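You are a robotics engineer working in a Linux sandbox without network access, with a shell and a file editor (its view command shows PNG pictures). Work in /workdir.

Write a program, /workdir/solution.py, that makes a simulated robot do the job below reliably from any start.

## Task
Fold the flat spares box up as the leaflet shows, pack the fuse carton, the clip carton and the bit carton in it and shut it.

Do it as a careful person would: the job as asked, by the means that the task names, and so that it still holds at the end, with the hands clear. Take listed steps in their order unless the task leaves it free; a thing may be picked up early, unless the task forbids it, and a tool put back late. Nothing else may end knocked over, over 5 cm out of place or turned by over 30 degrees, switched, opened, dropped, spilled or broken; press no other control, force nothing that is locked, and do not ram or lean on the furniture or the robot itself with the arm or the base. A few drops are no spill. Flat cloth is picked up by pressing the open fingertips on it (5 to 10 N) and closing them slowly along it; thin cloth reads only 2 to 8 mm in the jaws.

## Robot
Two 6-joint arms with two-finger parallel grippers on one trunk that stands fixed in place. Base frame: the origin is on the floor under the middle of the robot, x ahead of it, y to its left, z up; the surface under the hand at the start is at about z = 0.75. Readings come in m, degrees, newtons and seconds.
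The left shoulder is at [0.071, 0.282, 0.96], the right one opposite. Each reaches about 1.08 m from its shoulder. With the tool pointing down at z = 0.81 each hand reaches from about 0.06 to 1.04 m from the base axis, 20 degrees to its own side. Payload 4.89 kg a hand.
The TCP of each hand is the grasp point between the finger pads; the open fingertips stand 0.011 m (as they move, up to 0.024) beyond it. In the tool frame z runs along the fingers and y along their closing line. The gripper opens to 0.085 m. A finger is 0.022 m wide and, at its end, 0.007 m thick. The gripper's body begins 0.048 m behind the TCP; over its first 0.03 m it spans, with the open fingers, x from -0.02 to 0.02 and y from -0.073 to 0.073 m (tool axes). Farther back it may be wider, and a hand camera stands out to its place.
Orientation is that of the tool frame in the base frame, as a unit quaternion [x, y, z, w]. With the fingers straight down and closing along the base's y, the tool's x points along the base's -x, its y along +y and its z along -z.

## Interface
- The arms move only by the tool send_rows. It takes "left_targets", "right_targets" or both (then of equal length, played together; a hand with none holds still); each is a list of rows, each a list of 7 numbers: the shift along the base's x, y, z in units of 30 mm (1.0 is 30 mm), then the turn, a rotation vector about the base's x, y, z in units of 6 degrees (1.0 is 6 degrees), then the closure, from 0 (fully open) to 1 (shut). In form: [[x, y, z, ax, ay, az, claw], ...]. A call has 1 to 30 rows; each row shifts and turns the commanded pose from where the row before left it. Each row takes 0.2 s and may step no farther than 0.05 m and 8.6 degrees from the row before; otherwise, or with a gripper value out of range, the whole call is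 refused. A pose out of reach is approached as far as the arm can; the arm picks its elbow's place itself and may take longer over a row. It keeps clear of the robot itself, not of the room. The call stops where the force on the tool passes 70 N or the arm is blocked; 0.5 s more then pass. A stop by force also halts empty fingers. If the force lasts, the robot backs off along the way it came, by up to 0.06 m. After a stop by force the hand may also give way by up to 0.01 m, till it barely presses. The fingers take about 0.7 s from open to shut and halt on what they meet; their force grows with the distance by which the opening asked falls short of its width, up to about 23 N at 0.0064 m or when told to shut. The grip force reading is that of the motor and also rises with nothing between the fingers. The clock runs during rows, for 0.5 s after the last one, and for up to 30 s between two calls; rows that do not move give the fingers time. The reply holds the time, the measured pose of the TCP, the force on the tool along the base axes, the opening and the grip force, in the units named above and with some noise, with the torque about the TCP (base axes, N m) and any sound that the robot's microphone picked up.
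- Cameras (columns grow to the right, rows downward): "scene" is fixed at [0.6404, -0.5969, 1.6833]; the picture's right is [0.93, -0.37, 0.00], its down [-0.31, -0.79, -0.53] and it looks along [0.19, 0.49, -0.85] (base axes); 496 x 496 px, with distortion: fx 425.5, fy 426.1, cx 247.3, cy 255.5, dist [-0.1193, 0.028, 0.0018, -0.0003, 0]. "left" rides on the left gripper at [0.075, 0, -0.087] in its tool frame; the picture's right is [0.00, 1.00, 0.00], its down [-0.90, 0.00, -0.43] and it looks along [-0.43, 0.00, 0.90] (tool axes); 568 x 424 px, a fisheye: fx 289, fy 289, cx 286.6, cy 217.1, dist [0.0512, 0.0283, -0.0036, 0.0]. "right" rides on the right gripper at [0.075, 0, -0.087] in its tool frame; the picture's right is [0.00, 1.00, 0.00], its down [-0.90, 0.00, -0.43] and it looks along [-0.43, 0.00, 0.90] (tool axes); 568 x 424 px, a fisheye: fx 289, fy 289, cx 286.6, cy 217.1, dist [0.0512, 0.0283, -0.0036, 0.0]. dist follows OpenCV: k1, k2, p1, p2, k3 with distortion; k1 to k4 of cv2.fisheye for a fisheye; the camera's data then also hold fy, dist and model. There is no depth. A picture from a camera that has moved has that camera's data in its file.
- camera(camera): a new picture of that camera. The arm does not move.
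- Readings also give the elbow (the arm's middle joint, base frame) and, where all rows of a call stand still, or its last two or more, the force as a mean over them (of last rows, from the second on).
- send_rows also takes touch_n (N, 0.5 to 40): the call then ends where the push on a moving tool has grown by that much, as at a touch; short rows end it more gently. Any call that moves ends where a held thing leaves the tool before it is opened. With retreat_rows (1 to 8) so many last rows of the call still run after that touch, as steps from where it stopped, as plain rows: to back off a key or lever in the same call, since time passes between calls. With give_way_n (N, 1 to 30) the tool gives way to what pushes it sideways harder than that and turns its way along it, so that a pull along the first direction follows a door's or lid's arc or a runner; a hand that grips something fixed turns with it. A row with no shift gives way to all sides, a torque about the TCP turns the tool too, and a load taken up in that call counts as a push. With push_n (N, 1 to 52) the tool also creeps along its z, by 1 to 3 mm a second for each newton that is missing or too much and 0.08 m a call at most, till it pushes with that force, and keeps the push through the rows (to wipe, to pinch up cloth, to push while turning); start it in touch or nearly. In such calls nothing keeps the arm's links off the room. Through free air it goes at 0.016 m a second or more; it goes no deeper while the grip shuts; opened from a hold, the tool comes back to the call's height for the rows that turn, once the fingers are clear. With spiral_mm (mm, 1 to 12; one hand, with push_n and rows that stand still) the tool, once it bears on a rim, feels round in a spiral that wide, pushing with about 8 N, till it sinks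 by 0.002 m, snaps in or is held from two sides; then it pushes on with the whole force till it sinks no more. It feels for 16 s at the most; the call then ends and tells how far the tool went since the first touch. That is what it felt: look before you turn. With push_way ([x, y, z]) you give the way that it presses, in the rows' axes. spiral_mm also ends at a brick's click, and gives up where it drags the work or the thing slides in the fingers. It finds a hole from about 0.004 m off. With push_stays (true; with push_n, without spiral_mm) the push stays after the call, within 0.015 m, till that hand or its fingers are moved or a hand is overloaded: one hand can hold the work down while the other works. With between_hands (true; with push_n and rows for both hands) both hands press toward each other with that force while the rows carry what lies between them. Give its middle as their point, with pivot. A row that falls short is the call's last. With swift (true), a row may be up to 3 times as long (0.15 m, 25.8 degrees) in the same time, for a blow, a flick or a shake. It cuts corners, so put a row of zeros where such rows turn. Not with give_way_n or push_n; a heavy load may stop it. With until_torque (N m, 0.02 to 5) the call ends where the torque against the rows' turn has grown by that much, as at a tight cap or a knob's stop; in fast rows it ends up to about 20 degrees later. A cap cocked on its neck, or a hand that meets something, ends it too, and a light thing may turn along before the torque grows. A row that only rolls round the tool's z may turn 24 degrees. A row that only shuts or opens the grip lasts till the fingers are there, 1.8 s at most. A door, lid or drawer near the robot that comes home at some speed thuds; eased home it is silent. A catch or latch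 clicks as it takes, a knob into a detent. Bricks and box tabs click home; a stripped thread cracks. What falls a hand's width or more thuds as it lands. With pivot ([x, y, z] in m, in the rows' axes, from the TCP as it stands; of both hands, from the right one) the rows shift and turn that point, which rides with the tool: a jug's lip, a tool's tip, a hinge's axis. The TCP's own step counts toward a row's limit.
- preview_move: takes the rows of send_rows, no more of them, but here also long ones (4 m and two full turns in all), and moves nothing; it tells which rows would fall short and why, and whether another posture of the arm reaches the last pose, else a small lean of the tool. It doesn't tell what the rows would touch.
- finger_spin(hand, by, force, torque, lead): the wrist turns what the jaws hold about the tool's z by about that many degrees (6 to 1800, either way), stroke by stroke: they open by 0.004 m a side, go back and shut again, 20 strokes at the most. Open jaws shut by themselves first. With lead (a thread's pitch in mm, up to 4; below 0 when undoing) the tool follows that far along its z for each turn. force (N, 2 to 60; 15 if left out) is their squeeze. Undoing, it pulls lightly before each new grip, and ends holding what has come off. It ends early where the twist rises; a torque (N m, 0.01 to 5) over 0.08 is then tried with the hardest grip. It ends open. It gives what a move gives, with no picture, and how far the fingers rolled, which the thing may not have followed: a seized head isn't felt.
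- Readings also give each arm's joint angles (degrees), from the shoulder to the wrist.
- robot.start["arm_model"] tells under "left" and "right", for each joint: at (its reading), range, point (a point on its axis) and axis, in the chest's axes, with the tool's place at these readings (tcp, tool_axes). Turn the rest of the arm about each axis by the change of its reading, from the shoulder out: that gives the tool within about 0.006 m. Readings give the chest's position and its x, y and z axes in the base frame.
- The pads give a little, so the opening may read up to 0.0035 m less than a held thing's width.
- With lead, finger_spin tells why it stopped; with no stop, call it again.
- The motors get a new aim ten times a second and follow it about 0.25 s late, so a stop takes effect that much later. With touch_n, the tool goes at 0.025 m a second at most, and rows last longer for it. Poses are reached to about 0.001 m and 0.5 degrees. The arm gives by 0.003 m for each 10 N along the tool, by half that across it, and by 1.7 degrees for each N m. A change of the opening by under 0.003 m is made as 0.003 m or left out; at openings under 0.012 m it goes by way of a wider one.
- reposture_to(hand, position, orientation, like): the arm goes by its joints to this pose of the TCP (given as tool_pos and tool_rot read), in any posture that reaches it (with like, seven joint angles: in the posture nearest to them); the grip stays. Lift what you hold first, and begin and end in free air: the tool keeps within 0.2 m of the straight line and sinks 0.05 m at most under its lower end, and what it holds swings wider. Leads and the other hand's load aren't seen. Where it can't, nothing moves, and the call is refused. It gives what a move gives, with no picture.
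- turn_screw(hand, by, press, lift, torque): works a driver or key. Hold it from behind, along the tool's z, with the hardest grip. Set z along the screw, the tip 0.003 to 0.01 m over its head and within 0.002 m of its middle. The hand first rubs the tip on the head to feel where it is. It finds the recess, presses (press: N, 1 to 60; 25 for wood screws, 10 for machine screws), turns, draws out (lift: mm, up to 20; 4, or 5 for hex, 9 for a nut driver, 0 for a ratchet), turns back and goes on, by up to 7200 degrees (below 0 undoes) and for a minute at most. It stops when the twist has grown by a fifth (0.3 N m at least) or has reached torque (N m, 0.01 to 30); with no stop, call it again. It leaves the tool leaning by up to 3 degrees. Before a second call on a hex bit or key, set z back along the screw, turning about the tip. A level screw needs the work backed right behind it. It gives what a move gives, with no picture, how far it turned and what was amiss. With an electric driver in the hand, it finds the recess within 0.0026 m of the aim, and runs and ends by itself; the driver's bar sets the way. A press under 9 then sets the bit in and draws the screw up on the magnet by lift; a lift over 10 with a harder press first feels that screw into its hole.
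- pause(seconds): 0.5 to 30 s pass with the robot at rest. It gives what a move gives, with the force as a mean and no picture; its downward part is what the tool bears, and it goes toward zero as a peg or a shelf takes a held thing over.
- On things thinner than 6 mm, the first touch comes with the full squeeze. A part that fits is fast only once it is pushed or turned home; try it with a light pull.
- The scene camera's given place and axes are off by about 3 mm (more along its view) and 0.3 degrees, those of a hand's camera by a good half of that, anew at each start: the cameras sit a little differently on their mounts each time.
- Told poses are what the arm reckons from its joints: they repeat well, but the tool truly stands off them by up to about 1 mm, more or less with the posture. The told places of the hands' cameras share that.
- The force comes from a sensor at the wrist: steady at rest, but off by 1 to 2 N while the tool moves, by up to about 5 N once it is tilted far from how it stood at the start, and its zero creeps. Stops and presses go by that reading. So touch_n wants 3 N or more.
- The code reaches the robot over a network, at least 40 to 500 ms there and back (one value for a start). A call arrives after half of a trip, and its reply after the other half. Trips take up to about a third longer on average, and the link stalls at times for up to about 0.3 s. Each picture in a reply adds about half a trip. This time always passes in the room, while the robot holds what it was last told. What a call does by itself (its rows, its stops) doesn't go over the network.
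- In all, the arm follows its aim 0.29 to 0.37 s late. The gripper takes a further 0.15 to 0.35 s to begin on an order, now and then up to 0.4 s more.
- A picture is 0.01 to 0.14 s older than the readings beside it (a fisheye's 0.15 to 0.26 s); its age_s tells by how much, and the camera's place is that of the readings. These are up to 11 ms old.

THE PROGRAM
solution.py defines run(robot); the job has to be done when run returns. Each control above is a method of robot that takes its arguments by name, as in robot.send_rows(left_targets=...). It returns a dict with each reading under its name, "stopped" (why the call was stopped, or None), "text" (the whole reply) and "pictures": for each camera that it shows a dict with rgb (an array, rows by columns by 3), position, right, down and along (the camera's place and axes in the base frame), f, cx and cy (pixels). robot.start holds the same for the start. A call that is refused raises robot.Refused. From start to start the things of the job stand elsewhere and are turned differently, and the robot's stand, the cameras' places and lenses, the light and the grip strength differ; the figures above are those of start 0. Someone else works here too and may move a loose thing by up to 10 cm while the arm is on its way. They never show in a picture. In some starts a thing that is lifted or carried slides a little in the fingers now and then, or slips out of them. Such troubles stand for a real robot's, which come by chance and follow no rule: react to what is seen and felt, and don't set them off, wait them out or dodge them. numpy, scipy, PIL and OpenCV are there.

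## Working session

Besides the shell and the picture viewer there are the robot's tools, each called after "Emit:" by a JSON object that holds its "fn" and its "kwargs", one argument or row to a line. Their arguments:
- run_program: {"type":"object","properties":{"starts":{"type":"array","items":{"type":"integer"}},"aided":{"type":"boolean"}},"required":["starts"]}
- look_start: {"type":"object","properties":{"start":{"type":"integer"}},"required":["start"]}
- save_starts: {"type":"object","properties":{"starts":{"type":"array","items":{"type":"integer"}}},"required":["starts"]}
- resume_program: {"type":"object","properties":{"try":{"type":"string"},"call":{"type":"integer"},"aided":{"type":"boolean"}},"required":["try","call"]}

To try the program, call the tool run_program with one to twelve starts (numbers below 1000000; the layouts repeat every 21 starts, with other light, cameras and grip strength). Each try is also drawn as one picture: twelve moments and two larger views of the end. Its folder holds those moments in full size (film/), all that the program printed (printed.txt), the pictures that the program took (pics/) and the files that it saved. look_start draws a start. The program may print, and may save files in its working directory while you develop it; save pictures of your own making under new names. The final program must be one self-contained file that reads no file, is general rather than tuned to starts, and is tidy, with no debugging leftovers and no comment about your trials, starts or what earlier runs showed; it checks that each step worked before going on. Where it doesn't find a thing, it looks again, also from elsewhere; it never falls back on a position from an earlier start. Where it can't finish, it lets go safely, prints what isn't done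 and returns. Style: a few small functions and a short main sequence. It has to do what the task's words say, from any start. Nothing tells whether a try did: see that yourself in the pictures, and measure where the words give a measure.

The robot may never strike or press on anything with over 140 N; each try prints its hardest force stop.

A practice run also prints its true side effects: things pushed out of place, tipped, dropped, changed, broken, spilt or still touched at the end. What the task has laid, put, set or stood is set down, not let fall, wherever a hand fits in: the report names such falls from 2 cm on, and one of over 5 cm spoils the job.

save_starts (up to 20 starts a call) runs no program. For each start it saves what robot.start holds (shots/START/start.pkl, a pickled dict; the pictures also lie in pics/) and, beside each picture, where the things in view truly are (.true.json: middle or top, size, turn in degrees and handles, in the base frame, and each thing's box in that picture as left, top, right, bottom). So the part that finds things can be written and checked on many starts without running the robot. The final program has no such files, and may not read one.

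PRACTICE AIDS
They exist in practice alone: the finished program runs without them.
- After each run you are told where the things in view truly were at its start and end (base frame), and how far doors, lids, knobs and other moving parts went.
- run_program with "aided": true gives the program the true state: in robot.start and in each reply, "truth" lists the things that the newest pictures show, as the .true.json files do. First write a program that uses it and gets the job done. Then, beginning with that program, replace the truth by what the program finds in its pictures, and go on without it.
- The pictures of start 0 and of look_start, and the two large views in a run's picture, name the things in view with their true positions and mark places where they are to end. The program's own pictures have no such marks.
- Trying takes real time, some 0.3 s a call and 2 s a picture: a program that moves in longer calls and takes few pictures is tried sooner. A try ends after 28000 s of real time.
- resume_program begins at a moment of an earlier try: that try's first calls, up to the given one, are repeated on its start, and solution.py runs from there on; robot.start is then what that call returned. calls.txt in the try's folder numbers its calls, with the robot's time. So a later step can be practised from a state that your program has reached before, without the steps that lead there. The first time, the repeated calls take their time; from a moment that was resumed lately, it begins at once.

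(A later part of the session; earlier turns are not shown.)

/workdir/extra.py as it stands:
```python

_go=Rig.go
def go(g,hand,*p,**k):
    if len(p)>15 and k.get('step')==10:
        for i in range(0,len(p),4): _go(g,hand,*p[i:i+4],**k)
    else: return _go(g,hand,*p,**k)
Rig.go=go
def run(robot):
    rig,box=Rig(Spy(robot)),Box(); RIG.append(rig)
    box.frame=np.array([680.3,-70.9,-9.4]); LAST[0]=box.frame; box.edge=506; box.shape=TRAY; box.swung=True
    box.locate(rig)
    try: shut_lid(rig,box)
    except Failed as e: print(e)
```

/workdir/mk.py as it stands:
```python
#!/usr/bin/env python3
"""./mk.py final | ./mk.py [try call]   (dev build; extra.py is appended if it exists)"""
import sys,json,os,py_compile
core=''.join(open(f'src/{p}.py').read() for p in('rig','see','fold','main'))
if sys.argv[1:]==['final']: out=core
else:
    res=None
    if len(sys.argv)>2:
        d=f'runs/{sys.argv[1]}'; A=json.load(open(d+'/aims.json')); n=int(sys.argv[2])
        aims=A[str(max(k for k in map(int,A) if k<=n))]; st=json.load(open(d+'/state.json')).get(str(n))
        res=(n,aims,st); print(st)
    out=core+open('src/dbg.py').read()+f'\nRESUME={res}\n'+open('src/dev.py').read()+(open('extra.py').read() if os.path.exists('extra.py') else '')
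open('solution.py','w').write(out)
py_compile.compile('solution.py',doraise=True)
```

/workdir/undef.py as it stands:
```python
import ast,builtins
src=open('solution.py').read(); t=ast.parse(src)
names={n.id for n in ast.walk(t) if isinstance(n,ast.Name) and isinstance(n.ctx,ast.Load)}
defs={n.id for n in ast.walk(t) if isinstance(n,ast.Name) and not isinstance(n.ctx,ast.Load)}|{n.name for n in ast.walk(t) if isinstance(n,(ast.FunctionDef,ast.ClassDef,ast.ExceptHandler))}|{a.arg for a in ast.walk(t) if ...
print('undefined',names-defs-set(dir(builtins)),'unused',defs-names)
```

Emit:
{"fn": "resume_program", "kwargs": {
  "try": "054_start42",
  "call": 254,
  "aided": true
}}

```text
start 42: the program ran to its end; ended at 652 s after 26 calls; force stops 0; side effects: none; picture: runs/057_start42/film.png
truly, at the start (base frame, m): flat spares box middle [0.644, -0.203, 0.751], turned -26.0 degrees; fuse carton middle [0.633, 0.207, 0.769], turned -74.0 degrees; flat spares box inside top [0.644, -0.201, 0.753], turned -26.0 degrees; clip carton middle [0.71, 0.235, 0.769], turned -70.0 degrees; bit carton middle [0.787, 0.264, 0.768], turned -66.0 degrees; flat spares box right side middle [0.743, -0.252, 0.751], turned to 0.0 degrees (shut 90.0, open 0.0); flat spares box front wall middle [0.594, -0.303, 0.751], turned to -0.0 degrees (shut 90.0, open 0.0); flat spares box right front ear middle [0.693, -0.353, 0.751], turned to -0.0 degrees (shut 90.0, open 0.0); flat spares box wall top middle [0.582, -0.328, 0.751], turned to -0.0 degrees (shut 90.0, open 0.0); flat spares box inner wall middle [0.57, -0.352, 0.751], turned to -0.0 degrees (shut 90.0, open 0.0); spares board middle [0.71, 0.235, 0.754], turned -70.0 degrees; flat spares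 box back wall middle [0.693, -0.103, 0.751], turned to -0.0 degrees (shut 90.0, open 0.0); flat spares box right back ear middle [0.792, -0.153, 0.751], turned to 0.0 degrees (shut 90.0, open 0.0); flat spares box left side middle [0.544, -0.154, 0.751], turned to 0.0 degrees (shut 90.0, open 0.0); flat spares box left front ear middle [0.494, -0.255, 0.751], turned to -0.0 degrees (shut 90.0, open 0.0); flat spares box left back ear middle [0.593, -0.055, 0.751], turned to 0.0 degrees (shut 90.0, open 0.0)
truly, at the end (base frame, m): flat spares box left lid wing middle [0.668, -0.153, 0.781], turned to 97.8 degrees (shut 90.0, open 0.0); flat spares box right lid wing middle [0.698, 0.004, 0.781], turned to 94.6 degrees (shut 90.0, open 0.0); flat spares box left side middle [0.67, -0.161, 0.776], turned to 89.8 degrees (shut 90.0, open 0.0); flat spares box right side middle [0.704, 0.009, 0.776], turned to 89.9 degrees (shut 90.0, open 0.0); flat spares box lid middle [0.68, -0.075, 0.8], turned to 93.1 degrees (shut 90.0, open 0.0); flat spares box wall top middle [0.769, -0.092, 0.801], turned to 82.5 degrees (shut 90.0, open 0.0); flat spares box inner wall middle [0.765, -0.091, 0.777], turned to 96.6 degrees (shut 90.0, open 0.0); flat spares box front wall middle [0.772, -0.093, 0.776], turned to 89.5 degrees (shut 90.0, open 0.0); flat spares box back wall middle [0.601, -0.059, 0.776], turned to 87.5 degrees (shut 90.0, open 0.0); spares board middle [0.71, 0.235, 0.754], turned -70.0 degrees; big cross-head screwdriver middle [0.795, -0.575, 0.76], turned -72.0 degrees
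truly, parts that move: flat spares box right side turns from 90 (shut) to 0 (open) degrees: 0 at the start, 0 to 89.9 on the way, 89.9 at the end; flat spares box front wall turns from 90 (shut) to 0 (open) degrees: -0 at the start, -0 to 90 on the way, 89.5 at the end; flat spares box right front ear turns from 90 (shut) to 0 (open) degrees: -0 at the start, -0 to -0 on the way, -0 at the end; flat spares box wall top turns from 90 (shut) to 0 (open) degrees: -0 at the start, -0 to 82.5 on the way, 82.5 at the end; flat spares box inner wall turns from 90 (shut) to 0 (open) degrees: -0 at the start, -0 to 98.2 on the way, 96.6 at the end; flat spares box back wall turns from 90 (shut) to 0 (open) degrees: -0 at the start, -0 to 90.4 on the way, 87.5 at the end; flat spares box right back ear turns from 90 (shut) to 0 (open) degrees: 0 at the start, 0 to 89.9 on the way, 89.4 at the end; flat spares box left side turns from 90 (shut) to 0 (open) degrees: 0 at the start, 0 to 89.9 on the way, 89.8 at the end
```

```bash
cd /workdir && cat runs/057_start42/long.txt | tail -24 | cut -c1-230
```

```text
259         l[-22.3 140.2 269.8]g85 f[-0.2 -0.4  1. ] r[ 82.2 -45.4  27.7]g32 f[-1.9  0.5  2.7] box(0,-2,0,h-180,t0) L=90 R=90 lb=89 rb=88 F=90 T=82 I=97 B=52 lw=98 rw=95 fl=50
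260         l[-22.3 140.2 269.8]g85 f[-0.6 -0.3  0.4] r[ 82.2 -45.3  27.6]g10 f[-2.2  0.4  2.5] box(-1,-2,0,h179,t0) L=90 R=90 lb=89 rb=88 F=90 T=82 I=98 B=51 lw=98 rw=95 fl=50
261         l[-22.5 140.2 269.9]g85 f[-0.5 -0.2  1. ] r[ 82.2 -44.9  27.2]g10 f[-1.7  0.6  4.8] box(-1,-2,1,h-180,t0) L=90 R=90 lb=89 rb=88 F=90 T=82 I=98 B=51 lw=98 rw=95 fl=50
262         l[-143.5   14.6   24.1]g0 f[-0.6 -0.9  0.5] r[ 82.3 -45.   27.1]g10 f[-2.4  2.4  8.7] box(-1,-2,1,h-180,t0) L=90 R=90 lb=89 rb=88 F=90 T=82 I=98 B=51 lid=50 lw=98 rw=95
263         l[-127.    14.6   24. ]g0 f[-0.3 -1.2  0.2] r[ 82.3 -45.   27.1]g10 f[-2.6  1.2  8.4] box(-1,-2,1,h-180,t0) L=90 R=90 lb=89 rb=88 F=90 T=82 I=98 B=51 lid=50 lw=98 rw=95
264         l[-114.7   14.8   33.3]g0 f[-0.9 -1.5  0.2] r[ 82.4 -45.1  27.1]g10 f[-2.5  1.6  8.1] box(-1,-2,0,h-180,t0) L=90 R=90 lb=89 rb=88 F=90 T=82 I=98 B=65 lid=50 lw=98 rw=95
265         l[-100.8   14.6   37.3]g0 f[-1.9 -0.5 -0.3] r[ 82.5 -45.1  27.1]g10 f[-2.4  1.2  8. ] box(-1,-2,1,h-180,t0) L=90 R=90 lb=89 rb=89 F=90 T=82 I=98 B=84 lid=50 lw=98 rw=95
266         l[-96.1  14.8  42.1]g0 f[-1.6 -1.5 -0.5] r[ 82.7 -45.2  27. ]g10 f[-2.   1.4  7.8] box(-1,-2,1,h179,t0) L=90 lb=90 rb=90 F=90 T=82 I=98 B=89 lid=50 lw=98 rw=95 fl=50
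267         l[-95.5  14.4  50.1]g0 f[-1.3 -0.6  2.1] r[ 82.6 -45.1  27.1]g10 f[-2.   0.7  8. ] box(-1,-2,0,h179,t0) L=90 lb=90 rb=89 F=90 T=82 I=98 B=85 lid=52 lw=98 rw=95 fl=50
268         l[-90.1  14.3  54.2]g0 f[-1.2 -0.6  1.9] r[ 82.7 -45.   27. ]g10 f[-2.1  0.   7.5] box(-1,-2,0,h179,t0) L=90 lb=90 rb=90 F=90 T=82 I=98 B=89 lid=55 lw=98 rw=95 fl=50
269         l[-90.1  14.4  54.3]g0 f[-1.7  0.3  2.7] r[ 82.1 -44.1  26.4]g27 f[-2.4 -0.3  2.8] box(0,-2,0,h-180,t0) L=90 lb=90 rb=90 F=90 T=82 I=97 B=88 lid=55 lw=99 rw=95 fl=50
270         l[-90.2  14.5  54.1]g0 f[-2.   0.7  2. ] r[ 81.4 -89.8  80.2]g27 f[-2.2  0.9  2.3] box(0,-2,0,h-180,t0) L=90 lb=90 rb=90 F=90 T=82 I=97 B=88 lid=57 lw=98 rw=95 fl=50
271         l[-90.3  14.5  54.5]g0 f[-1.6 -0.8  1.8] r[135.3 -19.3  56.7]g0 f[ 0.5 -0.2 -0.4] box(0,-2,0,h179,t0) R=90 lb=90 rb=89 F=90 T=82 I=97 B=87 lid=57 lw=98 rw=95 fl=50
272         l[-35.7  14.6  68.4]g0 f[-0.7 -0.2  2. ] r[135.1 -19.4  56.4]g0 f[ 0.5 -0.  -0.3] box(5,-2,0,h179,t0) R=90 lb=90 rb=90 F=90 T=82 I=97 B=90 lid=73 lw=98 rw=95 fl=50
273         l[-36.2  14.6  70.3]g0 f[-3.2  0.3  6.7] r[ 88.9 -19.1  56.5]g0 f[ 2.4 -1.  -1.2] box(5,-2,0,h179,t0) R=90 lb=90 rb=90 F=90 T=82 I=97 B=90 lid=70 lw=98 rw=95 fl=102
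274         l[-34.   14.6  61.7]g0 f[-5.1  1.4  8.9] r[ 89.5 -19.2  56.4]g0 f[ 3.9 -1.3 -1. ] box(5,-2,0,h179,t0) R=90 lb=90 rb=90 F=90 T=82 I=97 B=90 lid=80 lw=98 rw=95 fl=105
275         l[-34.   14.3  59. ]g0 f[-0.6 -0.   1.8] r[131.4 -18.9 109.5]g0 f[ 0.4 -0.4 -0.3] box(5,-2,0,h179,t0) R=90 lb=90 rb=90 F=90 T=82 I=97 B=88 lid=85 lw=98 rw=95 fl=92
276         l[-33.2  14.9  51.2]g0 f[-0.8 -0.   3.4] r[131.4 -18.9 109.6]g0 f[ 0.1 -0.1 -0.2] box(5,-2,0,h179,t0) R=90 lb=89 rb=89 F=90 T=82 I=97 B=88 lid=93 lw=98 rw=95 fl=87
277         l[-33.  15. 110.]g0 f[-0.9 -0.4  0.9] r[131.5 -18.8 109.6]g0 f[ 0.1 -0.4 -0.2] box(5,-2,0,h179,t0) R=90 lb=89 rb=89 F=90 T=82 I=97 B=88 lid=93 lw=98 rw=95 fl=87
278         l[-20.3 138.  257.7]g85 f[-0.2 -0.4  0.9] r[  28.6 -138.3  257.2]g85 f[ 0.3 -0.1 -0.5] box(5,-2,0,h179,t0) L=90 R=90 lb=89 rb=89 F=90 T=82 I=97 lid=93 lw=98 rw=95 fl=87
280 seen    box(0,-4,0,h180,t0) L=90 R=90 lb=89 F=90 T=82 I=97 B=88 lid=93 lw=98 rw=95 fl=87
   # err [ 0.1 -3.6 -0. ] [array([ 1.8, -6.4,  0.1]), array([-1.5, -0.7, -0.1])] [0.99, 1.0]
   # shown 15 1.00
   # shown 15 1.00
```

```bash
cd /workdir && mv extra.py old/extra_lidretry.py && ./mk.py final && python3 undef.py; awk 'length>120' solution.py; wc -l solution.py; grep -n "truth\|open(\|import " solution.py; cp solution.py old/solution_final1.py
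```

```text
undefined set() unused {'locate', 'force', 'is_shut', '_', 'holds', 'move', '__init__', 'shows', 'lies_at', 'pause', 'run', 'sample', 'go'}
824 solution.py
2:import re
3:from collections import namedtuple
4:from contextlib import suppress
5:from itertools import chain
7:import cv2
8:import numpy as np
9:from scipy.spatial.transform import Rotation
```

Emit:
{"fn": "run_program", "kwargs": {
  "starts": [100,101,102,103,104,105,106,107,108,109,110,111]
}}

```text
start 100: the program ran to its end; ended at 566 s after 232 calls; force stops 0; side effects: none; picture: runs/058_start100/film.png
truly, at the start (base frame, m): flat spares box middle [0.679, -0.065, 0.751], turned -42.0 degrees; fuse carton middle [0.792, 0.296, 0.769], turned 62.0 degrees; flat spares box inside top [0.68, -0.064, 0.753], turned -42.0 degrees; clip carton middle [0.717, 0.329, 0.769], turned 66.0 degrees; bit carton middle [0.642, 0.362, 0.768], turned 70.0 degrees; flat spares box left front ear middle [0.521, -0.074, 0.751], turned to -0.0 degrees (shut 90.0, open 0.0); flat spares box front wall middle [0.604, -0.148, 0.751], turned to -0.0 degrees (shut 90.0, open 0.0); flat spares box wall top middle [0.586, -0.168, 0.751], turned to -0.0 degrees (shut 90.0, open 0.0); flat spares box inner wall middle [0.567, -0.189, 0.751], turned to -0.0 degrees (shut 90.0, open 0.0); flat spares box left side middle [0.597, 0.009, 0.751], turned to 0.0 degrees (shut 90.0, open 0.0); flat spares box right front ear middle [0.686, -0.223, 0.751], turned to -0.0 degrees (shut 90.0, open 0.0); spares board middle [0.717, 0.329, 0.754], turned 66.0 degrees; flat spares box right side middle [0.761, -0.14, 0.751], turned to 0.0 degrees (shut 90.0, open 0.0); flat spares box left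 back ear middle [0.671, 0.091, 0.751], turned to 0.0 degrees (shut 90.0, open 0.0); flat spares box back wall middle [0.754, 0.017, 0.751], turned to -0.0 degrees (shut 90.0, open 0.0); steel parts dish middle [0.68, 0.64, 0.762], turned -90.0 degrees
truly, at the end (base frame, m): flat spares box right lid wing middle [0.692, 0.005, 0.782], turned to 94.8 degrees (shut 90.0, open 0.0); flat spares box left lid wing middle [0.663, -0.153, 0.782], turned to 96.5 degrees (shut 90.0, open 0.0); flat spares box left side middle [0.665, -0.16, 0.776], turned to 89.9 degrees (shut 90.0, open 0.0); flat spares box right side middle [0.697, 0.01, 0.776], turned to 89.9 degrees (shut 90.0, open 0.0); flat spares box lid middle [0.674, -0.074, 0.801], turned to 92.0 degrees (shut 90.0, open 0.0); flat spares box wall top middle [0.763, -0.09, 0.801], turned to 81.5 degrees (shut 90.0, open 0.0); flat spares box inner wall middle [0.76, -0.09, 0.777], turned to 97.6 degrees (shut 90.0, open 0.0); flat spares box front wall middle [0.767, -0.091, 0.776], turned to 89.5 degrees (shut 90.0, open 0.0); flat spares box back wall middle [0.595, -0.059, 0.776], turned to 87.4 degrees (shut 90.0, open 0.0); big cross-head screwdriver middle [0.795, -0.475, 0.76], turned -72.0 degrees; spares board middle [0.717, 0.329, 0.754], turned 66.0 degrees; mains tester screwdriver middle [0.864, -0.469, 0.756], turned -61.0 degrees; tester flag label middle [0.855, -0.495, 0.754], turned to 4.0 degrees (shut 0.0, open 170.0); toolbox latch middle [0.941, -0.489, 0.81], turned to 160.0 degrees (shut 0.0, open 160.0); left tray link middle [1.058, -0.357, 0.851], turned to 120.0 degrees (shut 0.0, open 120.0)
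truly, parts that move: flat spares box left front ear turns from 90 (shut) to 0 (open) degrees: -0 at the start, -65.9 to 147.8 on the way, 89.6 at the end; flat spares box front wall turns from 90 (shut) to 0 (open) degrees: -0 at the start, -1.3 to 90.5 on the way, 89.5 at the end; flat spares box wall top turns from 90 (shut) to 0 (open) degrees: -0 at the start, -0.1 to 97.3 on the way, 81.5 at the end; flat spares box inner wall turns from 90 (shut) to 0 (open) degrees: -0 at the start, -0 to 109.9 on the way, 97.6 at the end; flat spares box left side turns from 90 (shut) to 0 (open) degrees: 0 at the start, 0 to 157 on the way, 89.9 at the end; flat spares box right front ear turns from 90 (shut) to 0 (open) degrees: -0 at the start, -70.8 to 146.4 on the way, 89.6 at the end; flat spares box right side turns from 90 (shut) to 0 (open) degrees: 0 at the start, 0 to 158.5 on the way, 89.9 at the end; flat spares box left back ear turns from 90 (shut) to 0 (open) degrees: 0 at the start, -65.8 to 156.5 on the way, 89.4 at the end
The box is folded, packed and shut.

start 101: the program ran to its end; ended at 594 s after 234 calls; force stops 0; side effects: none; picture: runs/058_start101/film.png
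truly, at the start (base frame, m): flat spares box middle [0.671, -0.169, 0.751], turned -71.0 degrees; fuse carton middle [0.64, 0.218, 0.769], turned -62.0 degrees; flat spares box inside top [0.673, -0.169, 0.753], turned -71.0 degrees; clip carton middle [0.709, 0.262, 0.769], turned -58.0 degrees; bit carton middle [0.778, 0.305, 0.768], turned -54.0 degrees; flat spares box right side middle [0.707, -0.275, 0.751], turned to -0.0 degrees (shut 90.0, open 0.0); flat spares box right front ear middle [0.601, -0.311, 0.751], turned to -0.0 degrees (shut 90.0, open 0.0); flat spares box right back ear middle [0.812, -0.238, 0.751], turned to 0.0 degrees (shut 90.0, open 0.0); flat spares box front wall middle [0.566, -0.206, 0.751], turned to -0.0 degrees (shut 90.0, open 0.0); flat spares box wall top middle [0.539, -0.215, 0.751], turned to -0.0 degrees (shut 90.0, open 0.0); flat spares box back wall middle [0.776, -0.133, 0.751], turned to -0.0 degrees (shut 90.0, open 0.0); flat spares box inner wall middle [0.513, -0.224, 0.751], turned to -0.0 degrees (shut 90.0, open 0.0); big cross-head screwdriver middle [0.795, -0.475, 0.76], turned -72.0 degrees; flat spares box left side middle [0.635, -0.064, 0.751], turned to -0.0 degrees (shut 90.0, open 0.0); spares board middle [0.709, 0.262, 0.754], turned -58.0 degrees; flat spares box left front ear middle [0.529, -0.101, 0.751], turned to -0.0 degrees (shut 90.0, open 0.0)
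truly, at the end (base frame, m): flat spares box right lid wing middle [0.693, 0.003, 0.782], turned to 95.7 degrees (shut 90.0, open 0.0); flat spares box left lid wing middle [0.664, -0.154, 0.782], turned to 96.4 degrees (shut 90.0, open 0.0); flat spares box right side middle [0.697, 0.009, 0.776], turned to 90.2 degrees (shut 90.0, open 0.0); flat spares box left side middle [0.666, -0.161, 0.776], turned to 89.9 degrees (shut 90.0, open 0.0); flat spares box lid middle [0.675, -0.075, 0.801], turned to 92.3 degrees (shut 90.0, open 0.0); flat spares box wall top middle [0.764, -0.091, 0.801], turned to 81.8 degrees (shut 90.0, open 0.0); flat spares box inner wall middle [0.76, -0.09, 0.777], turned to 97.3 degrees (shut 90.0, open 0.0); flat spares box front wall middle [0.767, -0.092, 0.776], turned to 89.5 degrees (shut 90.0, open 0.0); flat spares box back wall middle [0.596, -0.06, 0.776], turned to 87.4 degrees (shut 90.0, open 0.0); spares board middle [0.709, 0.262, 0.754], turned -58.0 degrees; big cross-head screwdriver middle [0.795, -0.475, 0.76], turned -72.0 degrees; mains tester screwdriver middle [0.864, -0.469, 0.756], turned -61.0 degrees; tester flag label middle [0.855, -0.495, 0.754], turned to 4.0 degrees (shut 0.0, open 170.0); toolbox latch middle [0.941, -0.489, 0.81], turned to 160.0 degrees (shut 0.0, open 160.0); left tray link middle [1.058, -0.357, 0.851], turned to 120.0 degrees (shut 0.0, open 120.0)
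truly, parts that move: flat spares box right side turns from 90 (shut) to 0 (open) degrees: -0 at the start, -0 to 158.2 on the way, 90.2 at the end; flat spares box right front ear turns from 90 (shut) to 0 (open) degrees: -0 at the start, -69.8 to 144.3 on the way, 89.6 at the end; flat spares box right back ear turns from 90 (shut) to 0 (open) degrees: 0 at the start, -69.7 to 158.3 on the way, 89.4 at the end; flat spares box front wall turns from 90 (shut) to 0 (open) degrees: -0 at the start, -1.4 to 90.6 on the way, 89.5 at the end; flat spares box wall top turns from 90 (shut) to 0 (open) degrees: -0 at the start, -0 to 97.8 on the way, 81.8 at the end; flat spares box back wall turns from 90 (shut) to 0 (open) degrees: -0 at the start, -1.3 to 90.5 on the way, 87.4 at the end; flat spares box inner wall turns from 90 (shut) to 0 (open) degrees: -0 at the start, -0 to 101.7 on the way, 97.3 at the end; flat spares box left side turns from 90 (shut) to 0 (open) degrees: -0 at the start, -0 to 157.2 on the way, 89.9 at the end
The box is folded, packed and shut.

start 102: the program ran to its end; ended at 624 s after 245 calls; force stops 0; side effects: none; picture: runs/058_start102/film.png
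truly, at the start (base frame, m): flat spares box middle [0.839, -0.047, 0.751], turned 156.0 degrees; fuse carton middle [0.696, 0.302, 0.769], turned -77.0 degrees; flat spares box inside top [0.838, -0.049, 0.753], turned 156.0 degrees; clip carton middle [0.775, 0.326, 0.769], turned -73.0 degrees; bit carton middle [0.853, 0.351, 0.768], turned -69.0 degrees; spares board middle [0.775, 0.326, 0.754], turned -73.0 degrees; flat spares box right lid wing middle [0.658, -0.209, 0.751], turned to 0.0 degrees (shut 90.0, open 0.0); flat spares box right back ear middle [0.693, -0.104, 0.751], turned to 0.0 degrees (shut 90.0, open 0.0); flat spares box right side middle [0.737, -0.003, 0.751], turned to -0.0 degrees (shut 90.0, open 0.0); flat spares box lid middle [0.751, -0.246, 0.751], turned to -0.0 degrees (shut 90.0, open 0.0); steel parts dish middle [0.78, 0.64, 0.762], turned -90.0 degrees; flat spares box back wall middle [0.794, -0.149, 0.751], turned to -0.0 degrees (shut 90.0, open 0.0); flat spares box lid flap middle [0.711, -0.339, 0.751], turned to 0.0 degrees (shut 90.0, open 0.0); flat spares box right front ear middle [0.782, 0.1, 0.751], turned to -0.0 degrees (shut 90.0, open 0.0)
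truly, at the end (base frame, m): flat spares box right lid wing middle [0.711, 0.004, 0.779], turned to 96.4 degrees (shut 90.0, open 0.0); flat spares box right side middle [0.717, 0.01, 0.776], turned to 89.9 degrees (shut 90.0, open 0.0); flat spares box left lid wing middle [0.68, -0.153, 0.779], turned to 95.3 degrees (shut 90.0, open 0.0); flat spares box left side middle [0.683, -0.16, 0.776], turned to 89.9 degrees (shut 90.0, open 0.0); flat spares box lid middle [0.693, -0.074, 0.798], turned to 93.9 degrees (shut 90.0, open 0.0); flat spares box wall top middle [0.782, -0.091, 0.801], turned to 81.3 degrees (shut 90.0, open 0.0); flat spares box inner wall middle [0.778, -0.091, 0.777], turned to 97.7 degrees (shut 90.0, open 0.0); flat spares box back wall middle [0.614, -0.058, 0.776], turned to 87.5 degrees (shut 90.0, open 0.0); flat spares box front wall middle [0.785, -0.092, 0.776], turned to 89.5 degrees (shut 90.0, open 0.0); spares board middle [0.775, 0.326, 0.754], turned -73.0 degrees; big cross-head screwdriver middle [0.895, -0.475, 0.76], turned -72.0 degrees
truly, parts that move: flat spares box right lid wing turns from 90 (shut) to 0 (open) degrees: 0 at the start, 0 to 163.7 on the way, 96.4 at the end; flat spares box right back ear turns from 90 (shut) to 0 (open) degrees: 0 at the start, -67.4 to 158.6 on the way, 89.4 at the end; flat spares box right side turns from 90 (shut) to 0 (open) degrees: -0 at the start, -0 to 157.5 on the way, 89.9 at the end; flat spares box lid turns from 90 (shut) to 0 (open) degrees: -0 at the start, -1.6 to 93.9 on the way, 93.9 at the end; flat spares box back wall turns from 90 (shut) to 0 (open) degrees: -0 at the start, -1.7 to 90.5 on the way, 87.5 at the end; flat spares box lid flap turns from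 90 (shut) to 0 (open) degrees: 0 at the start, 0 to 102.4 on the way, 85.8 at the end; flat spares box right front ear turns from 90 (shut) to 0 (open) degrees: -0 at the start, -67.4 to 146.5 on the way, 89.6 at the end; flat spares box left lid wing turns from 90 (shut) to 0 (open) degrees: 0 at the start, 0 to 161.8 on the way, 95.3 at the end
The box is folded, packed and shut.

start 103: the program ran to its end; ended at 730 s after 311 calls; force stops 0; side effects: none; picture: runs/058_start103/film.png
truly, at the start (base frame, m): flat spares box middle [0.765, -0.051, 0.751], turned 143.0 degrees; fuse carton middle [0.682, 0.278, 0.769], turned -123.0 degrees; flat spares box inside top [0.764, -0.053, 0.753], turned 143.0 degrees; clip carton middle [0.754, 0.239, 0.769], turned -119.0 degrees; bit carton middle [0.826, 0.2, 0.768], turned -115.0 degrees; flat spares box lid middle [0.635, -0.226, 0.751], turned to -0.0 degrees (shut 90.0, open 0.0); flat spares box right lid wing middle [0.552, -0.168, 0.751], turned to 0.0 degrees (shut 90.0, open 0.0); flat spares box back wall middle [0.699, -0.141, 0.751], turned to -0.0 degrees (shut 90.0, open 0.0); spares board middle [0.754, 0.239, 0.754], turned -119.0 degrees; flat spares box lid flap middle [0.575, -0.307, 0.751], turned to 0.0 degrees (shut 90.0, open 0.0); flat spares box right back ear middle [0.61, -0.074, 0.751], turned to 0.0 degrees (shut 90.0, open 0.0); flat spares box left lid wing middle [0.715, -0.288, 0.751], turned to 0.0 degrees (shut 90.0, open 0.0); steel parts dish middle [0.78, 0.54, 0.762], turned -90.0 degrees; flat spares box left back ear middle [0.788, -0.206, 0.751], turned to 0.0 degrees (shut 90.0, open 0.0); flat spares box right side middle [0.676,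 0.015, 0.751], turned to 0.0 degrees (shut 90.0, open 0.0); flat spares box left side middle [0.854, -0.117, 0.751], turned to -0.0 degrees (shut 90.0, open 0.0)
truly, at the end (base frame, m): flat spares box middle [0.682, -0.072, 0.752], turned 80.0 degrees; fuse carton middle [0.695, -0.111, 0.763], turned -99.0 degrees; flat spares box inside top [0.681, -0.072, 0.753], turned 80.0 degrees; clip carton middle [0.638, -0.073, 0.764], turned -100.0 degrees; bit carton middle [0.707, -0.039, 0.763], turned -100.0 degrees; flat spares box right side middle [0.697, 0.013, 0.776], turned to 90.1 degrees (shut 90.0, open 0.0); flat spares box left side middle [0.667, -0.157, 0.776], turned to 90.0 degrees (shut 90.0, open 0.0); flat spares box wall top middle [0.765, -0.086, 0.801], turned to 83.6 degrees (shut 90.0, open 0.0); flat spares box right back ear middle [0.611, 0.0, 0.776], turned to 90.4 degrees (shut 90.0, open 0.0); flat spares box left back ear middle [0.59, -0.116, 0.776], turned to 90.0 degrees (shut 90.0, open 0.0); flat spares box inner wall middle [0.761, -0.086, 0.777], turned to 95.5 degrees (shut 90.0, open 0.0); flat spares box front wall middle [0.768, -0.087, 0.776], turned to 89.4 degrees (shut 90.0, open 0.0); flat spares box back wall middle [0.573, -0.053, 0.751], turned to -2.1 degrees (shut 90.0, open 0.0); spares board middle [0.754, 0.239, 0.754], turned -119.0 degrees; flat spares box right lid wing middle [0.478, 0.045, 0.762], turned to 94.8 degrees (shut 90.0, open 0.0); flat spares box left lid wing middle [0.45, -0.113, 0.762], turned to 95.1 degrees (shut 90.0, open 0.0)
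truly, parts that move: flat spares box lid turns from 90 (shut) to 0 (open) degrees: -0 at the start, -10.6 to 0.1 on the way, -2.5 at the end; flat spares box right lid wing turns from 90 (shut) to 0 (open) degrees: 0 at the start, 0 to 161.6 on the way, 94.8 at the end; flat spares box back wall turns from 90 (shut) to 0 (open) degrees: -0 at the start, -2.2 to 0.1 on the way, -2.1 at the end; flat spares box lid flap turns from 90 (shut) to 0 (open) degrees: 0 at the start, 0 to 101.8 on the way, 51 at the end; flat spares box right back ear turns from 90 (shut) to 0 (open) degrees: 0 at the start, -68.1 to 159.3 on the way, 90.4 at the end; flat spares box left lid wing turns from 90 (shut) to 0 (open) degrees: 0 at the start, 0 to 161.9 on the way, 95.1 at the end; flat spares box left back ear turns from 90 (shut) to 0 (open) degrees: 0 at the start, -67.9 to 158.1 on the way, 90 at the end; flat spares box right side turns from 90 (shut) to 0 (open) degrees: 0 at the start, 0 to 157.7 on the way, 90.1 at the end
Trying to shut the lid: the lid has not stayed shut.
Trying to shut the lid: the lid has not stayed shut.
Trying to shut the lid: the lid has not stayed shut.
Trying to shut the lid: the lid has not stayed shut.
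Not done: shut the lid

start 104: the program ran to its end; ended at 583 s after 234 calls; force stops 0; side effects: none; picture: runs/058_start104/film.png
truly, at the start (base frame, m): flat spares box middle [0.662, -0.221, 0.751], turned -76.0 degrees; fuse carton middle [0.748, 0.234, 0.769], turned 93.0 degrees; flat spares box inside top [0.664, -0.221, 0.753], turned -76.0 degrees; clip carton middle [0.667, 0.224, 0.769], turned 97.0 degrees; bit carton middle [0.585, 0.214, 0.768], turned 101.0 degrees; flat spares box front wall middle [0.554, -0.249, 0.751], turned to -0.0 degrees (shut 90.0, open 0.0); flat spares box left side middle [0.634, -0.114, 0.751], turned to -0.0 degrees (shut 90.0, open 0.0); flat spares box wall top middle [0.527, -0.256, 0.751], turned to -0.0 degrees (shut 90.0, open 0.0); flat spares box left front ear middle [0.525, -0.142, 0.751], turned to -0.0 degrees (shut 90.0, open 0.0); flat spares box inner wall middle [0.501, -0.263, 0.751], turned to -0.0 degrees (shut 90.0, open 0.0); flat spares box right side middle [0.69, -0.329, 0.751], turned to -0.0 degrees (shut 90.0, open 0.0); flat spares box right front ear middle [0.581, -0.357, 0.751], turned to -0.0 degrees (shut 90.0, open 0.0); spares board middle [0.667, 0.224, 0.754], turned 97.0 degrees; flat spares box back wall middle [0.77, -0.194, 0.751], turned to -0.0 degrees (shut 90.0, open 0.0); flat spares box left back ear middle [0.741, -0.086, 0.751], turned to 0.0 degrees (shut 90.0, open 0.0); flat spares box right back ear middle [0.797, -0.301, 0.751], turned to 0.0 degrees (shut 90.0, open 0.0)
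truly, at the end (base frame, m): flat spares box right lid wing middle [0.694, 0.004, 0.781], turned to 94.4 degrees (shut 90.0, open 0.0); flat spares box left lid wing middle [0.663, -0.154, 0.781], turned to 96.2 degrees (shut 90.0, open 0.0); flat spares box right side middle [0.699, 0.009, 0.776], turned to 89.9 degrees (shut 90.0, open 0.0); flat spares box left side middle [0.666, -0.161, 0.776], turned to 90.0 degrees (shut 90.0, open 0.0); flat spares box lid middle [0.675, -0.075, 0.8], turned to 93.0 degrees (shut 90.0, open 0.0); flat spares box wall top middle [0.764, -0.092, 0.801], turned to 82.1 degrees (shut 90.0, open 0.0); flat spares box lid flap middle [0.756, -0.091, 0.779], turned to 86.7 degrees (shut 90.0, open 0.0); flat spares box inner wall middle [0.761, -0.092, 0.777], turned to 97.0 degrees (shut 90.0, open 0.0); flat spares box front wall middle [0.768, -0.093, 0.776], turned to 89.5 degrees (shut 90.0, open 0.0); flat spares box back wall middle [0.596, -0.059, 0.776], turned to 87.5 degrees (shut 90.0, open 0.0); spares board middle [0.667, 0.224, 0.754], turned 97.0 degrees; big cross-head screwdriver middle [0.795, -0.525, 0.76], turned -72.0 degrees; mains tester screwdriver middle [0.864, -0.519, 0.756], turned -61.0 degrees
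truly, parts that move: flat spares box front wall turns from 90 (shut) to 0 (open) degrees: -0 at the start, -1.3 to 90.6 on the way, 89.5 at the end; flat spares box left side turns from 90 (shut) to 0 (open) degrees: -0 at the start, -0 to 156.7 on the way, 90 at the end; flat spares box wall top turns from 90 (shut) to 0 (open) degrees: -0 at the start, -0 to 97.7 on the way, 82.1 at the end; flat spares box left front ear turns from 90 (shut) to 0 (open) degrees: -0 at the start, -64.9 to 146.6 on the way, 89.6 at the end; flat spares box inner wall turns from 90 (shut) to 0 (open) degrees: -0 at the start, -0 to 99.9 on the way, 97 at the end; flat spares box right side turns from 90 (shut) to 0 (open) degrees: -0 at the start, -0 to 158.2 on the way, 89.9 at the end; flat spares box right front ear turns from 90 (shut) to 0 (open) degrees: -0 at the start, -70.1 to 145.3 on the way, 89.6 at the end; flat spares box back wall turns from 90 (shut) to 0 (open) degrees: -0 at the start, -1.6 to 90.5 on the way, 87.5 at the end
The box is folded, packed and shut.

start 105: the program ran to its end; ended at 602 s after 250 calls; force stops 0; side effects: none; picture: runs/058_start105/film.png
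truly, at the start (base frame, m): flat spares box middle [0.644, -0.203, 0.751], turned -26.0 degrees; fuse carton middle [0.633, 0.207, 0.769], turned -74.0 degrees; flat spares box inside top [0.644, -0.201, 0.753], turned -26.0 degrees; clip carton middle [0.71, 0.235, 0.769], turned -70.0 degrees; bit carton middle [0.787, 0.264, 0.768], turned -66.0 degrees; flat spares box front wall middle [0.594, -0.303, 0.751], turned to -0.0 degrees (shut 90.0, open 0.0); flat spares box wall top middle [0.582, -0.328, 0.751], turned to -0.0 degrees (shut 90.0, open 0.0); flat spares box left side middle [0.544, -0.154, 0.751], turned to 0.0 degrees (shut 90.0, open 0.0); flat spares box left front ear middle [0.494, -0.255, 0.751], turned to -0.0 degrees (shut 90.0, open 0.0); flat spares box inner wall middle [0.57, -0.352, 0.751], turned to -0.0 degrees (shut 90.0, open 0.0); spares board middle [0.71, 0.235, 0.754], turned -70.0 degrees; flat spares box right side middle [0.743, -0.252, 0.751], turned to 0.0 degrees (shut 90.0, open 0.0); flat spares box right front ear middle [0.693, -0.353, 0.751], turned to -0.0 degrees (shut 90.0, open 0.0); flat spares box back wall middle [0.693, -0.103, 0.751], turned to -0.0 degrees (shut 90.0, open 0.0); flat spares box left back ear middle [0.593, -0.055, 0.751], turned to 0.0 degrees (shut 90.0, open 0.0); flat spares box right back ear middle [0.792, -0.153, 0.751], turned to 0.0 degrees (shut 90.0, open 0.0)
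truly, at the end (base frame, m): flat spares box right lid wing middle [0.694, 0.002, 0.781], turned to 96.3 degrees (shut 90.0, open 0.0); flat spares box left lid wing middle [0.664, -0.155, 0.781], turned to 95.2 degrees (shut 90.0, open 0.0); flat spares box right side middle [0.7, 0.008, 0.776], turned to 90.3 degrees (shut 90.0, open 0.0); flat spares box left side middle [0.666, -0.162, 0.776], turned to 89.9 degrees (shut 90.0, open 0.0); flat spares box lid middle [0.676, -0.075, 0.8], turned to 93.0 degrees (shut 90.0, open 0.0); flat spares box wall top middle [0.765, -0.093, 0.801], turned to 81.3 degrees (shut 90.0, open 0.0); flat spares box lid flap middle [0.757, -0.091, 0.779], turned to 86.7 degrees (shut 90.0, open 0.0); flat spares box inner wall middle [0.761, -0.092, 0.777], turned to 97.7 degrees (shut 90.0, open 0.0); flat spares box back wall middle [0.597, -0.06, 0.776], turned to 87.5 degrees (shut 90.0, open 0.0); flat spares box front wall middle [0.768, -0.093, 0.776], turned to 89.5 degrees (shut 90.0, open 0.0); spares board middle [0.71, 0.235, 0.754], turned -70.0 degrees; big cross-head screwdriver middle [0.795, -0.575, 0.76], turned -72.0 degrees
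truly, parts that move: flat spares box front wall turns from 90 (shut) to 0 (open) degrees: -0 at the start, -1.3 to 90.6 on the way, 89.5 at the end; flat spares box wall top turns from 90 (shut) to 0 (open) degrees: -0 at the start, -0 to 97.7 on the way, 81.3 at the end; flat spares box left side turns from 90 (shut) to 0 (open) degrees: 0 at the start, 0 to 158 on the way, 89.9 at the end; flat spares box left front ear turns from 90 (shut) to 0 (open) degrees: -0 at the start, -69.3 to 145.6 on the way, 89.6 at the end; flat spares box inner wall turns from 90 (shut) to 0 (open) degrees: -0 at the start, -0 to 109.5 on the way, 97.7 at the end; flat spares box right side turns from 90 (shut) to 0 (open) degrees: 0 at the start, 0 to 157.5 on the way, 90.3 at the end; flat spares box right front ear turns from 90 (shut) to 0 (open) degrees: -0 at the start, -67.5 to 145.2 on the way, 89.6 at the end; flat spares box back wall turns from 90 (shut) to 0 (open) degrees: -0 at the start, -1.5 to 90.6 on the way, 87.5 at the end
Trying to pack the fuse carton: the fuse carton is not in the fingers.
The box is folded, packed and shut.

start 106: the program ran to its end; ended at 534 s after 233 calls; force stops 0; side effects: none; picture: runs/058_start106/film.png
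truly, at the start (base frame, m): flat spares box middle [0.707, -0.218, 0.751], turned -8.0 degrees; fuse carton middle [0.689, 0.229, 0.769], turned -100.0 degrees; flat spares box inside top [0.707, -0.216, 0.753], turned -8.0 degrees; clip carton middle [0.771, 0.221, 0.769], turned -96.0 degrees; bit carton middle [0.852, 0.213, 0.768], turned -92.0 degrees; spares board middle [0.771, 0.221, 0.754], turned -96.0 degrees; flat spares box left side middle [0.596, -0.202, 0.751], turned to 0.0 degrees (shut 90.0, open 0.0); flat spares box left front ear middle [0.581, -0.314, 0.751], turned to -0.0 degrees (shut 90.0, open 0.0); flat spares box lid flap middle [0.752, 0.097, 0.751], turned to 0.0 degrees (shut 90.0, open 0.0); flat spares box left back ear middle [0.612, -0.093, 0.751], turned to 0.0 degrees (shut 90.0, open 0.0); steel parts dish middle [0.73, 0.54, 0.762], turned -90.0 degrees; flat spares box front wall middle [0.691, -0.328, 0.751], turned to -0.0 degrees (shut 90.0, open 0.0); flat spares box wall top middle [0.687, -0.356, 0.751], turned to -0.0 degrees (shut 90.0, open 0.0); flat spares box inner wall middle [0.683, -0.383, 0.751], turned to 0.0 degrees (shut 90.0, open 0.0); flat spares box left lid wing middle [0.638, 0.014, 0.751], turned to 0.0 degrees (shut 90.0, open 0.0); flat spares box back wall middle [0.722, -0.108, 0.751], turned to -0.0 degrees (shut 90.0, open 0.0)
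truly, at the end (base frame, m): flat spares box left lid wing middle [0.663, -0.153, 0.781], turned to 98.1 degrees (shut 90.0, open 0.0); flat spares box right lid wing middle [0.692, 0.004, 0.781], turned to 94.6 degrees (shut 90.0, open 0.0); flat spares box left side middle [0.665, -0.161, 0.776], turned to 89.9 degrees (shut 90.0, open 0.0); flat spares box right side middle [0.697, 0.009, 0.776], turned to 90.3 degrees (shut 90.0, open 0.0); flat spares box lid middle [0.674, -0.074, 0.8], turned to 92.7 degrees (shut 90.0, open 0.0); flat spares box wall top middle [0.763, -0.091, 0.801], turned to 82.0 degrees (shut 90.0, open 0.0); flat spares box lid flap middle [0.755, -0.09, 0.78], turned to 87.0 degrees (shut 90.0, open 0.0); flat spares box inner wall middle [0.76, -0.091, 0.777], turned to 97.0 degrees (shut 90.0, open 0.0); flat spares box front wall middle [0.767, -0.092, 0.776], turned to 89.5 degrees (shut 90.0, open 0.0); flat spares box back wall middle [0.595, -0.06, 0.776], turned to 87.5 degrees (shut 90.0, open 0.0); spares board middle [0.771, 0.221, 0.754], turned -96.0 degrees
truly, parts that move: flat spares box left side turns from 90 (shut) to 0 (open) degrees: 0 at the start, 0 to 157.4 on the way, 89.9 at the end; flat spares box left front ear turns from 90 (shut) to 0 (open) degrees: -0 at the start, -67.1 to 149.9 on the way, 89.6 at the end; flat spares box lid flap turns from 90 (shut) to 0 (open) degrees: 0 at the start, 0 to 104.7 on the way, 87 at the end; flat spares box left back ear turns from 90 (shut) to 0 (open) degrees: 0 at the start, -67.1 to 161 on the way, 89.4 at the end; flat spares box front wall turns from 90 (shut) to 0 (open) degrees: -0 at the start, -1.2 to 90.6 on the way, 89.5 at the end; flat spares box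 wall top turns from 90 (shut) to 0 (open) degrees: -0 at the start, -0.1 to 97.8 on the way, 82 at the end; flat spares box inner wall turns from 90 (shut) to 0 (open) degrees: 0 at the start, 0 to 110.2 on the way, 97 at the end; flat spares box left lid wing turns from 90 (shut) to 0 (open) degrees: 0 at the start, 0 to 166.8 on the way, 98.1 at the end
The box is folded, packed and shut.

start 107: the program ran to its end; ended at 593 s after 260 calls; force stops 0; side effects: none; picture: runs/058_start107/film.png
truly, at the start (base frame, m): flat spares box middle [0.739, -0.137, 0.751], turned -1.0 degrees; fuse carton middle [0.627, 0.305, 0.769], turned -98.0 degrees; flat spares box inside top [0.739, -0.135, 0.753], turned -1.0 degrees; clip carton middle [0.709, 0.298, 0.769], turned -94.0 degrees; bit carton middle [0.79, 0.292, 0.768], turned -90.0 degrees; spares board middle [0.709, 0.298, 0.754], turned -94.0 degrees; flat spares box lid flap middle [0.746, 0.182, 0.751], turned to 0.0 degrees (shut 90.0, open 0.0); flat spares box left side middle [0.628, -0.134, 0.751], turned to 0.0 degrees (shut 90.0, open 0.0); flat spares box left back ear middle [0.631, -0.024, 0.751], turned to 0.0 degrees (shut 90.0, open 0.0); flat spares box left lid wing middle [0.643, 0.086, 0.751], turned to 0.0 degrees (shut 90.0, open 0.0); flat spares box left front ear middle [0.626, -0.247, 0.751], turned to -0.0 degrees (shut 90.0, open 0.0); flat spares box lid middle [0.744, 0.08, 0.751], turned to 0.0 degrees (shut 90.0, open 0.0); flat spares box back wall middle [0.742, -0.026, 0.751], turned to -0.0 degrees (shut 90.0, open 0.0); flat spares box front wall middle [0.737, -0.248, 0.751], turned to -0.0 degrees (shut 90.0, open 0.0); steel parts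 dish middle [0.68, 0.64, 0.762], turned -90.0 degrees; flat spares box wall top middle [0.736, -0.276, 0.751], turned to -0.0 degrees (shut 90.0, open 0.0)
truly, at the end (base frame, m): flat spares box right lid wing middle [0.693, 0.004, 0.781], turned to 96.8 degrees (shut 90.0, open 0.0); flat spares box left lid wing middle [0.662, -0.153, 0.781], turned to 96.3 degrees (shut 90.0, open 0.0); flat spares box right side middle [0.698, 0.01, 0.776], turned to 90.0 degrees (shut 90.0, open 0.0); flat spares box left side middle [0.665, -0.16, 0.776], turned to 90.0 degrees (shut 90.0, open 0.0); flat spares box lid middle [0.674, -0.074, 0.8], turned to 93.1 degrees (shut 90.0, open 0.0); flat spares box wall top middle [0.763, -0.091, 0.801], turned to 82.2 degrees (shut 90.0, open 0.0); flat spares box inner wall middle [0.759, -0.09, 0.777], turned to 96.9 degrees (shut 90.0, open 0.0); flat spares box front wall middle [0.766, -0.092, 0.776], turned to 89.5 degrees (shut 90.0, open 0.0); flat spares box back wall middle [0.595, -0.058, 0.776], turned to 87.5 degrees (shut 90.0, open 0.0); spares board middle [0.709, 0.298, 0.754], turned -94.0 degrees; big cross-head screwdriver middle [0.795, -0.475, 0.76], turned -72.0 degrees; mains tester screwdriver middle [0.864, -0.469, 0.756], turned -61.0 degrees; tester flag label middle [0.855, -0.495, 0.754], turned to 4.0 degrees (shut 0.0, open 170.0); toolbox latch middle [0.941, -0.489, 0.81], turned to 160.0 degrees (shut 0.0, open 160.0); left tray link middle [1.058, -0.357, 0.851], turned to 120.0 degrees (shut 0.0, open 120.0)
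truly, parts that move: flat spares box lid flap turns from 90 (shut) to 0 (open) degrees: 0 at the start, 0 to 105.3 on the way, 86.6 at the end; flat spares box left side turns from 90 (shut) to 0 (open) degrees: 0 at the start, 0 to 158.1 on the way, 90 at the end; flat spares box left back ear turns from 90 (shut) to 0 (open) degrees: 0 at the start, -69.7 to 157.6 on the way, 89.4 at the end; flat spares box left lid wing turns from 90 (shut) to 0 (open) degrees: 0 at the start, 0 to 163.9 on the way, 96.3 at the end; flat spares box left front ear turns from 90 (shut) to 0 (open) degrees: -0 at the start, -69.7 to 148.4 on the way, 89.6 at the end; flat spares box lid turns from 90 (shut) to 0 (open) degrees: 0 at the start, -0.2 to 93.1 on the way, 93.1 at the end; flat spares box back wall turns from 90 (shut) to 0 (open) degrees: -0 at the start, -0.5 to 90.5 on the way, 87.5 at the end; flat spares box front wall turns from 90 (shut) to 0 (open) degrees: -0 at the start, -1.3 to 90.5 on the way, 89.5 at the end
Trying to pack the bit carton: the bit carton is not in the fingers.
Trying to pack the bit carton: the bit carton is not in the fingers.
The box is folded, packed and shut.

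start 108: the program ran to its end; ended at 639 s after 246 calls; force stops 0; side effects: none; picture: runs/058_start108/film.png
truly, at the start (base frame, m): flat spares box middle [0.793, -0.038, 0.751], turned 145.0 degrees; fuse carton middle [0.639, 0.306, 0.769], turned -113.0 degrees; flat spares box inside top [0.792, -0.039, 0.753], turned 145.0 degrees; clip carton middle [0.716, 0.279, 0.769], turned -109.0 degrees; bit carton middle [0.794, 0.252, 0.768], turned -105.0 degrees; spares board middle [0.716, 0.279, 0.754], turned -109.0 degrees; flat spares box right lid wing middle [0.583, -0.159, 0.751], turned to 0.0 degrees (shut 90.0, open 0.0); flat spares box right back ear middle [0.638, -0.064, 0.751], turned to 0.0 degrees (shut 90.0, open 0.0); flat spares box lid middle [0.667, -0.215, 0.751], turned to 0.0 degrees (shut 90.0, open 0.0); flat spares box lid flap middle [0.609, -0.298, 0.751], turned to -0.0 degrees (shut 90.0, open 0.0); steel parts dish middle [0.73, 0.59, 0.762], turned -90.0 degrees; flat spares box back wall middle [0.728, -0.128, 0.751], turned to 0.0 degrees (shut 90.0, open 0.0); flat spares box right side middle [0.702, 0.027, 0.751], turned to -0.0 degrees (shut 90.0, open 0.0); flat spares box left lid wing middle [0.748, -0.276, 0.751], turned to 0.0 degrees (shut 90.0, open 0.0); flat spares box right front ear middle [0.767, 0.118, 0.751], turned to -0.0 degrees (shut 90.0, open 0.0); flat spares box left back ear middle [0.819, -0.192, 0.751], turned to 0.0 degrees (shut 90.0, open 0.0)
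truly, at the end (base frame, m): flat spares box right lid wing middle [0.694, 0.004, 0.781], turned to 96.0 degrees (shut 90.0, open 0.0); flat spares box left lid wing middle [0.664, -0.153, 0.781], turned to 97.0 degrees (shut 90.0, open 0.0); flat spares box right side middle [0.699, 0.009, 0.776], turned to 89.9 degrees (shut 90.0, open 0.0); flat spares box left side middle [0.667, -0.161, 0.776], turned to 89.9 degrees (shut 90.0, open 0.0); flat spares box lid middle [0.676, -0.074, 0.8], turned to 92.8 degrees (shut 90.0, open 0.0); flat spares box wall top middle [0.765, -0.091, 0.801], turned to 82.2 degrees (shut 90.0, open 0.0); flat spares box lid flap middle [0.757, -0.09, 0.779], turned to 86.9 degrees (shut 90.0, open 0.0); flat spares box inner wall middle [0.761, -0.091, 0.777], turned to 96.9 degrees (shut 90.0, open 0.0); flat spares box front wall middle [0.768, -0.092, 0.776], turned to 89.5 degrees (shut 90.0, open 0.0); flat spares box back wall middle [0.597, -0.06, 0.776], turned to 87.5 degrees (shut 90.0, open 0.0); spares board middle [0.716, 0.279, 0.754], turned -109.0 degrees; big cross-head screwdriver middle [0.845, -0.525, 0.76], turned -72.0 degrees
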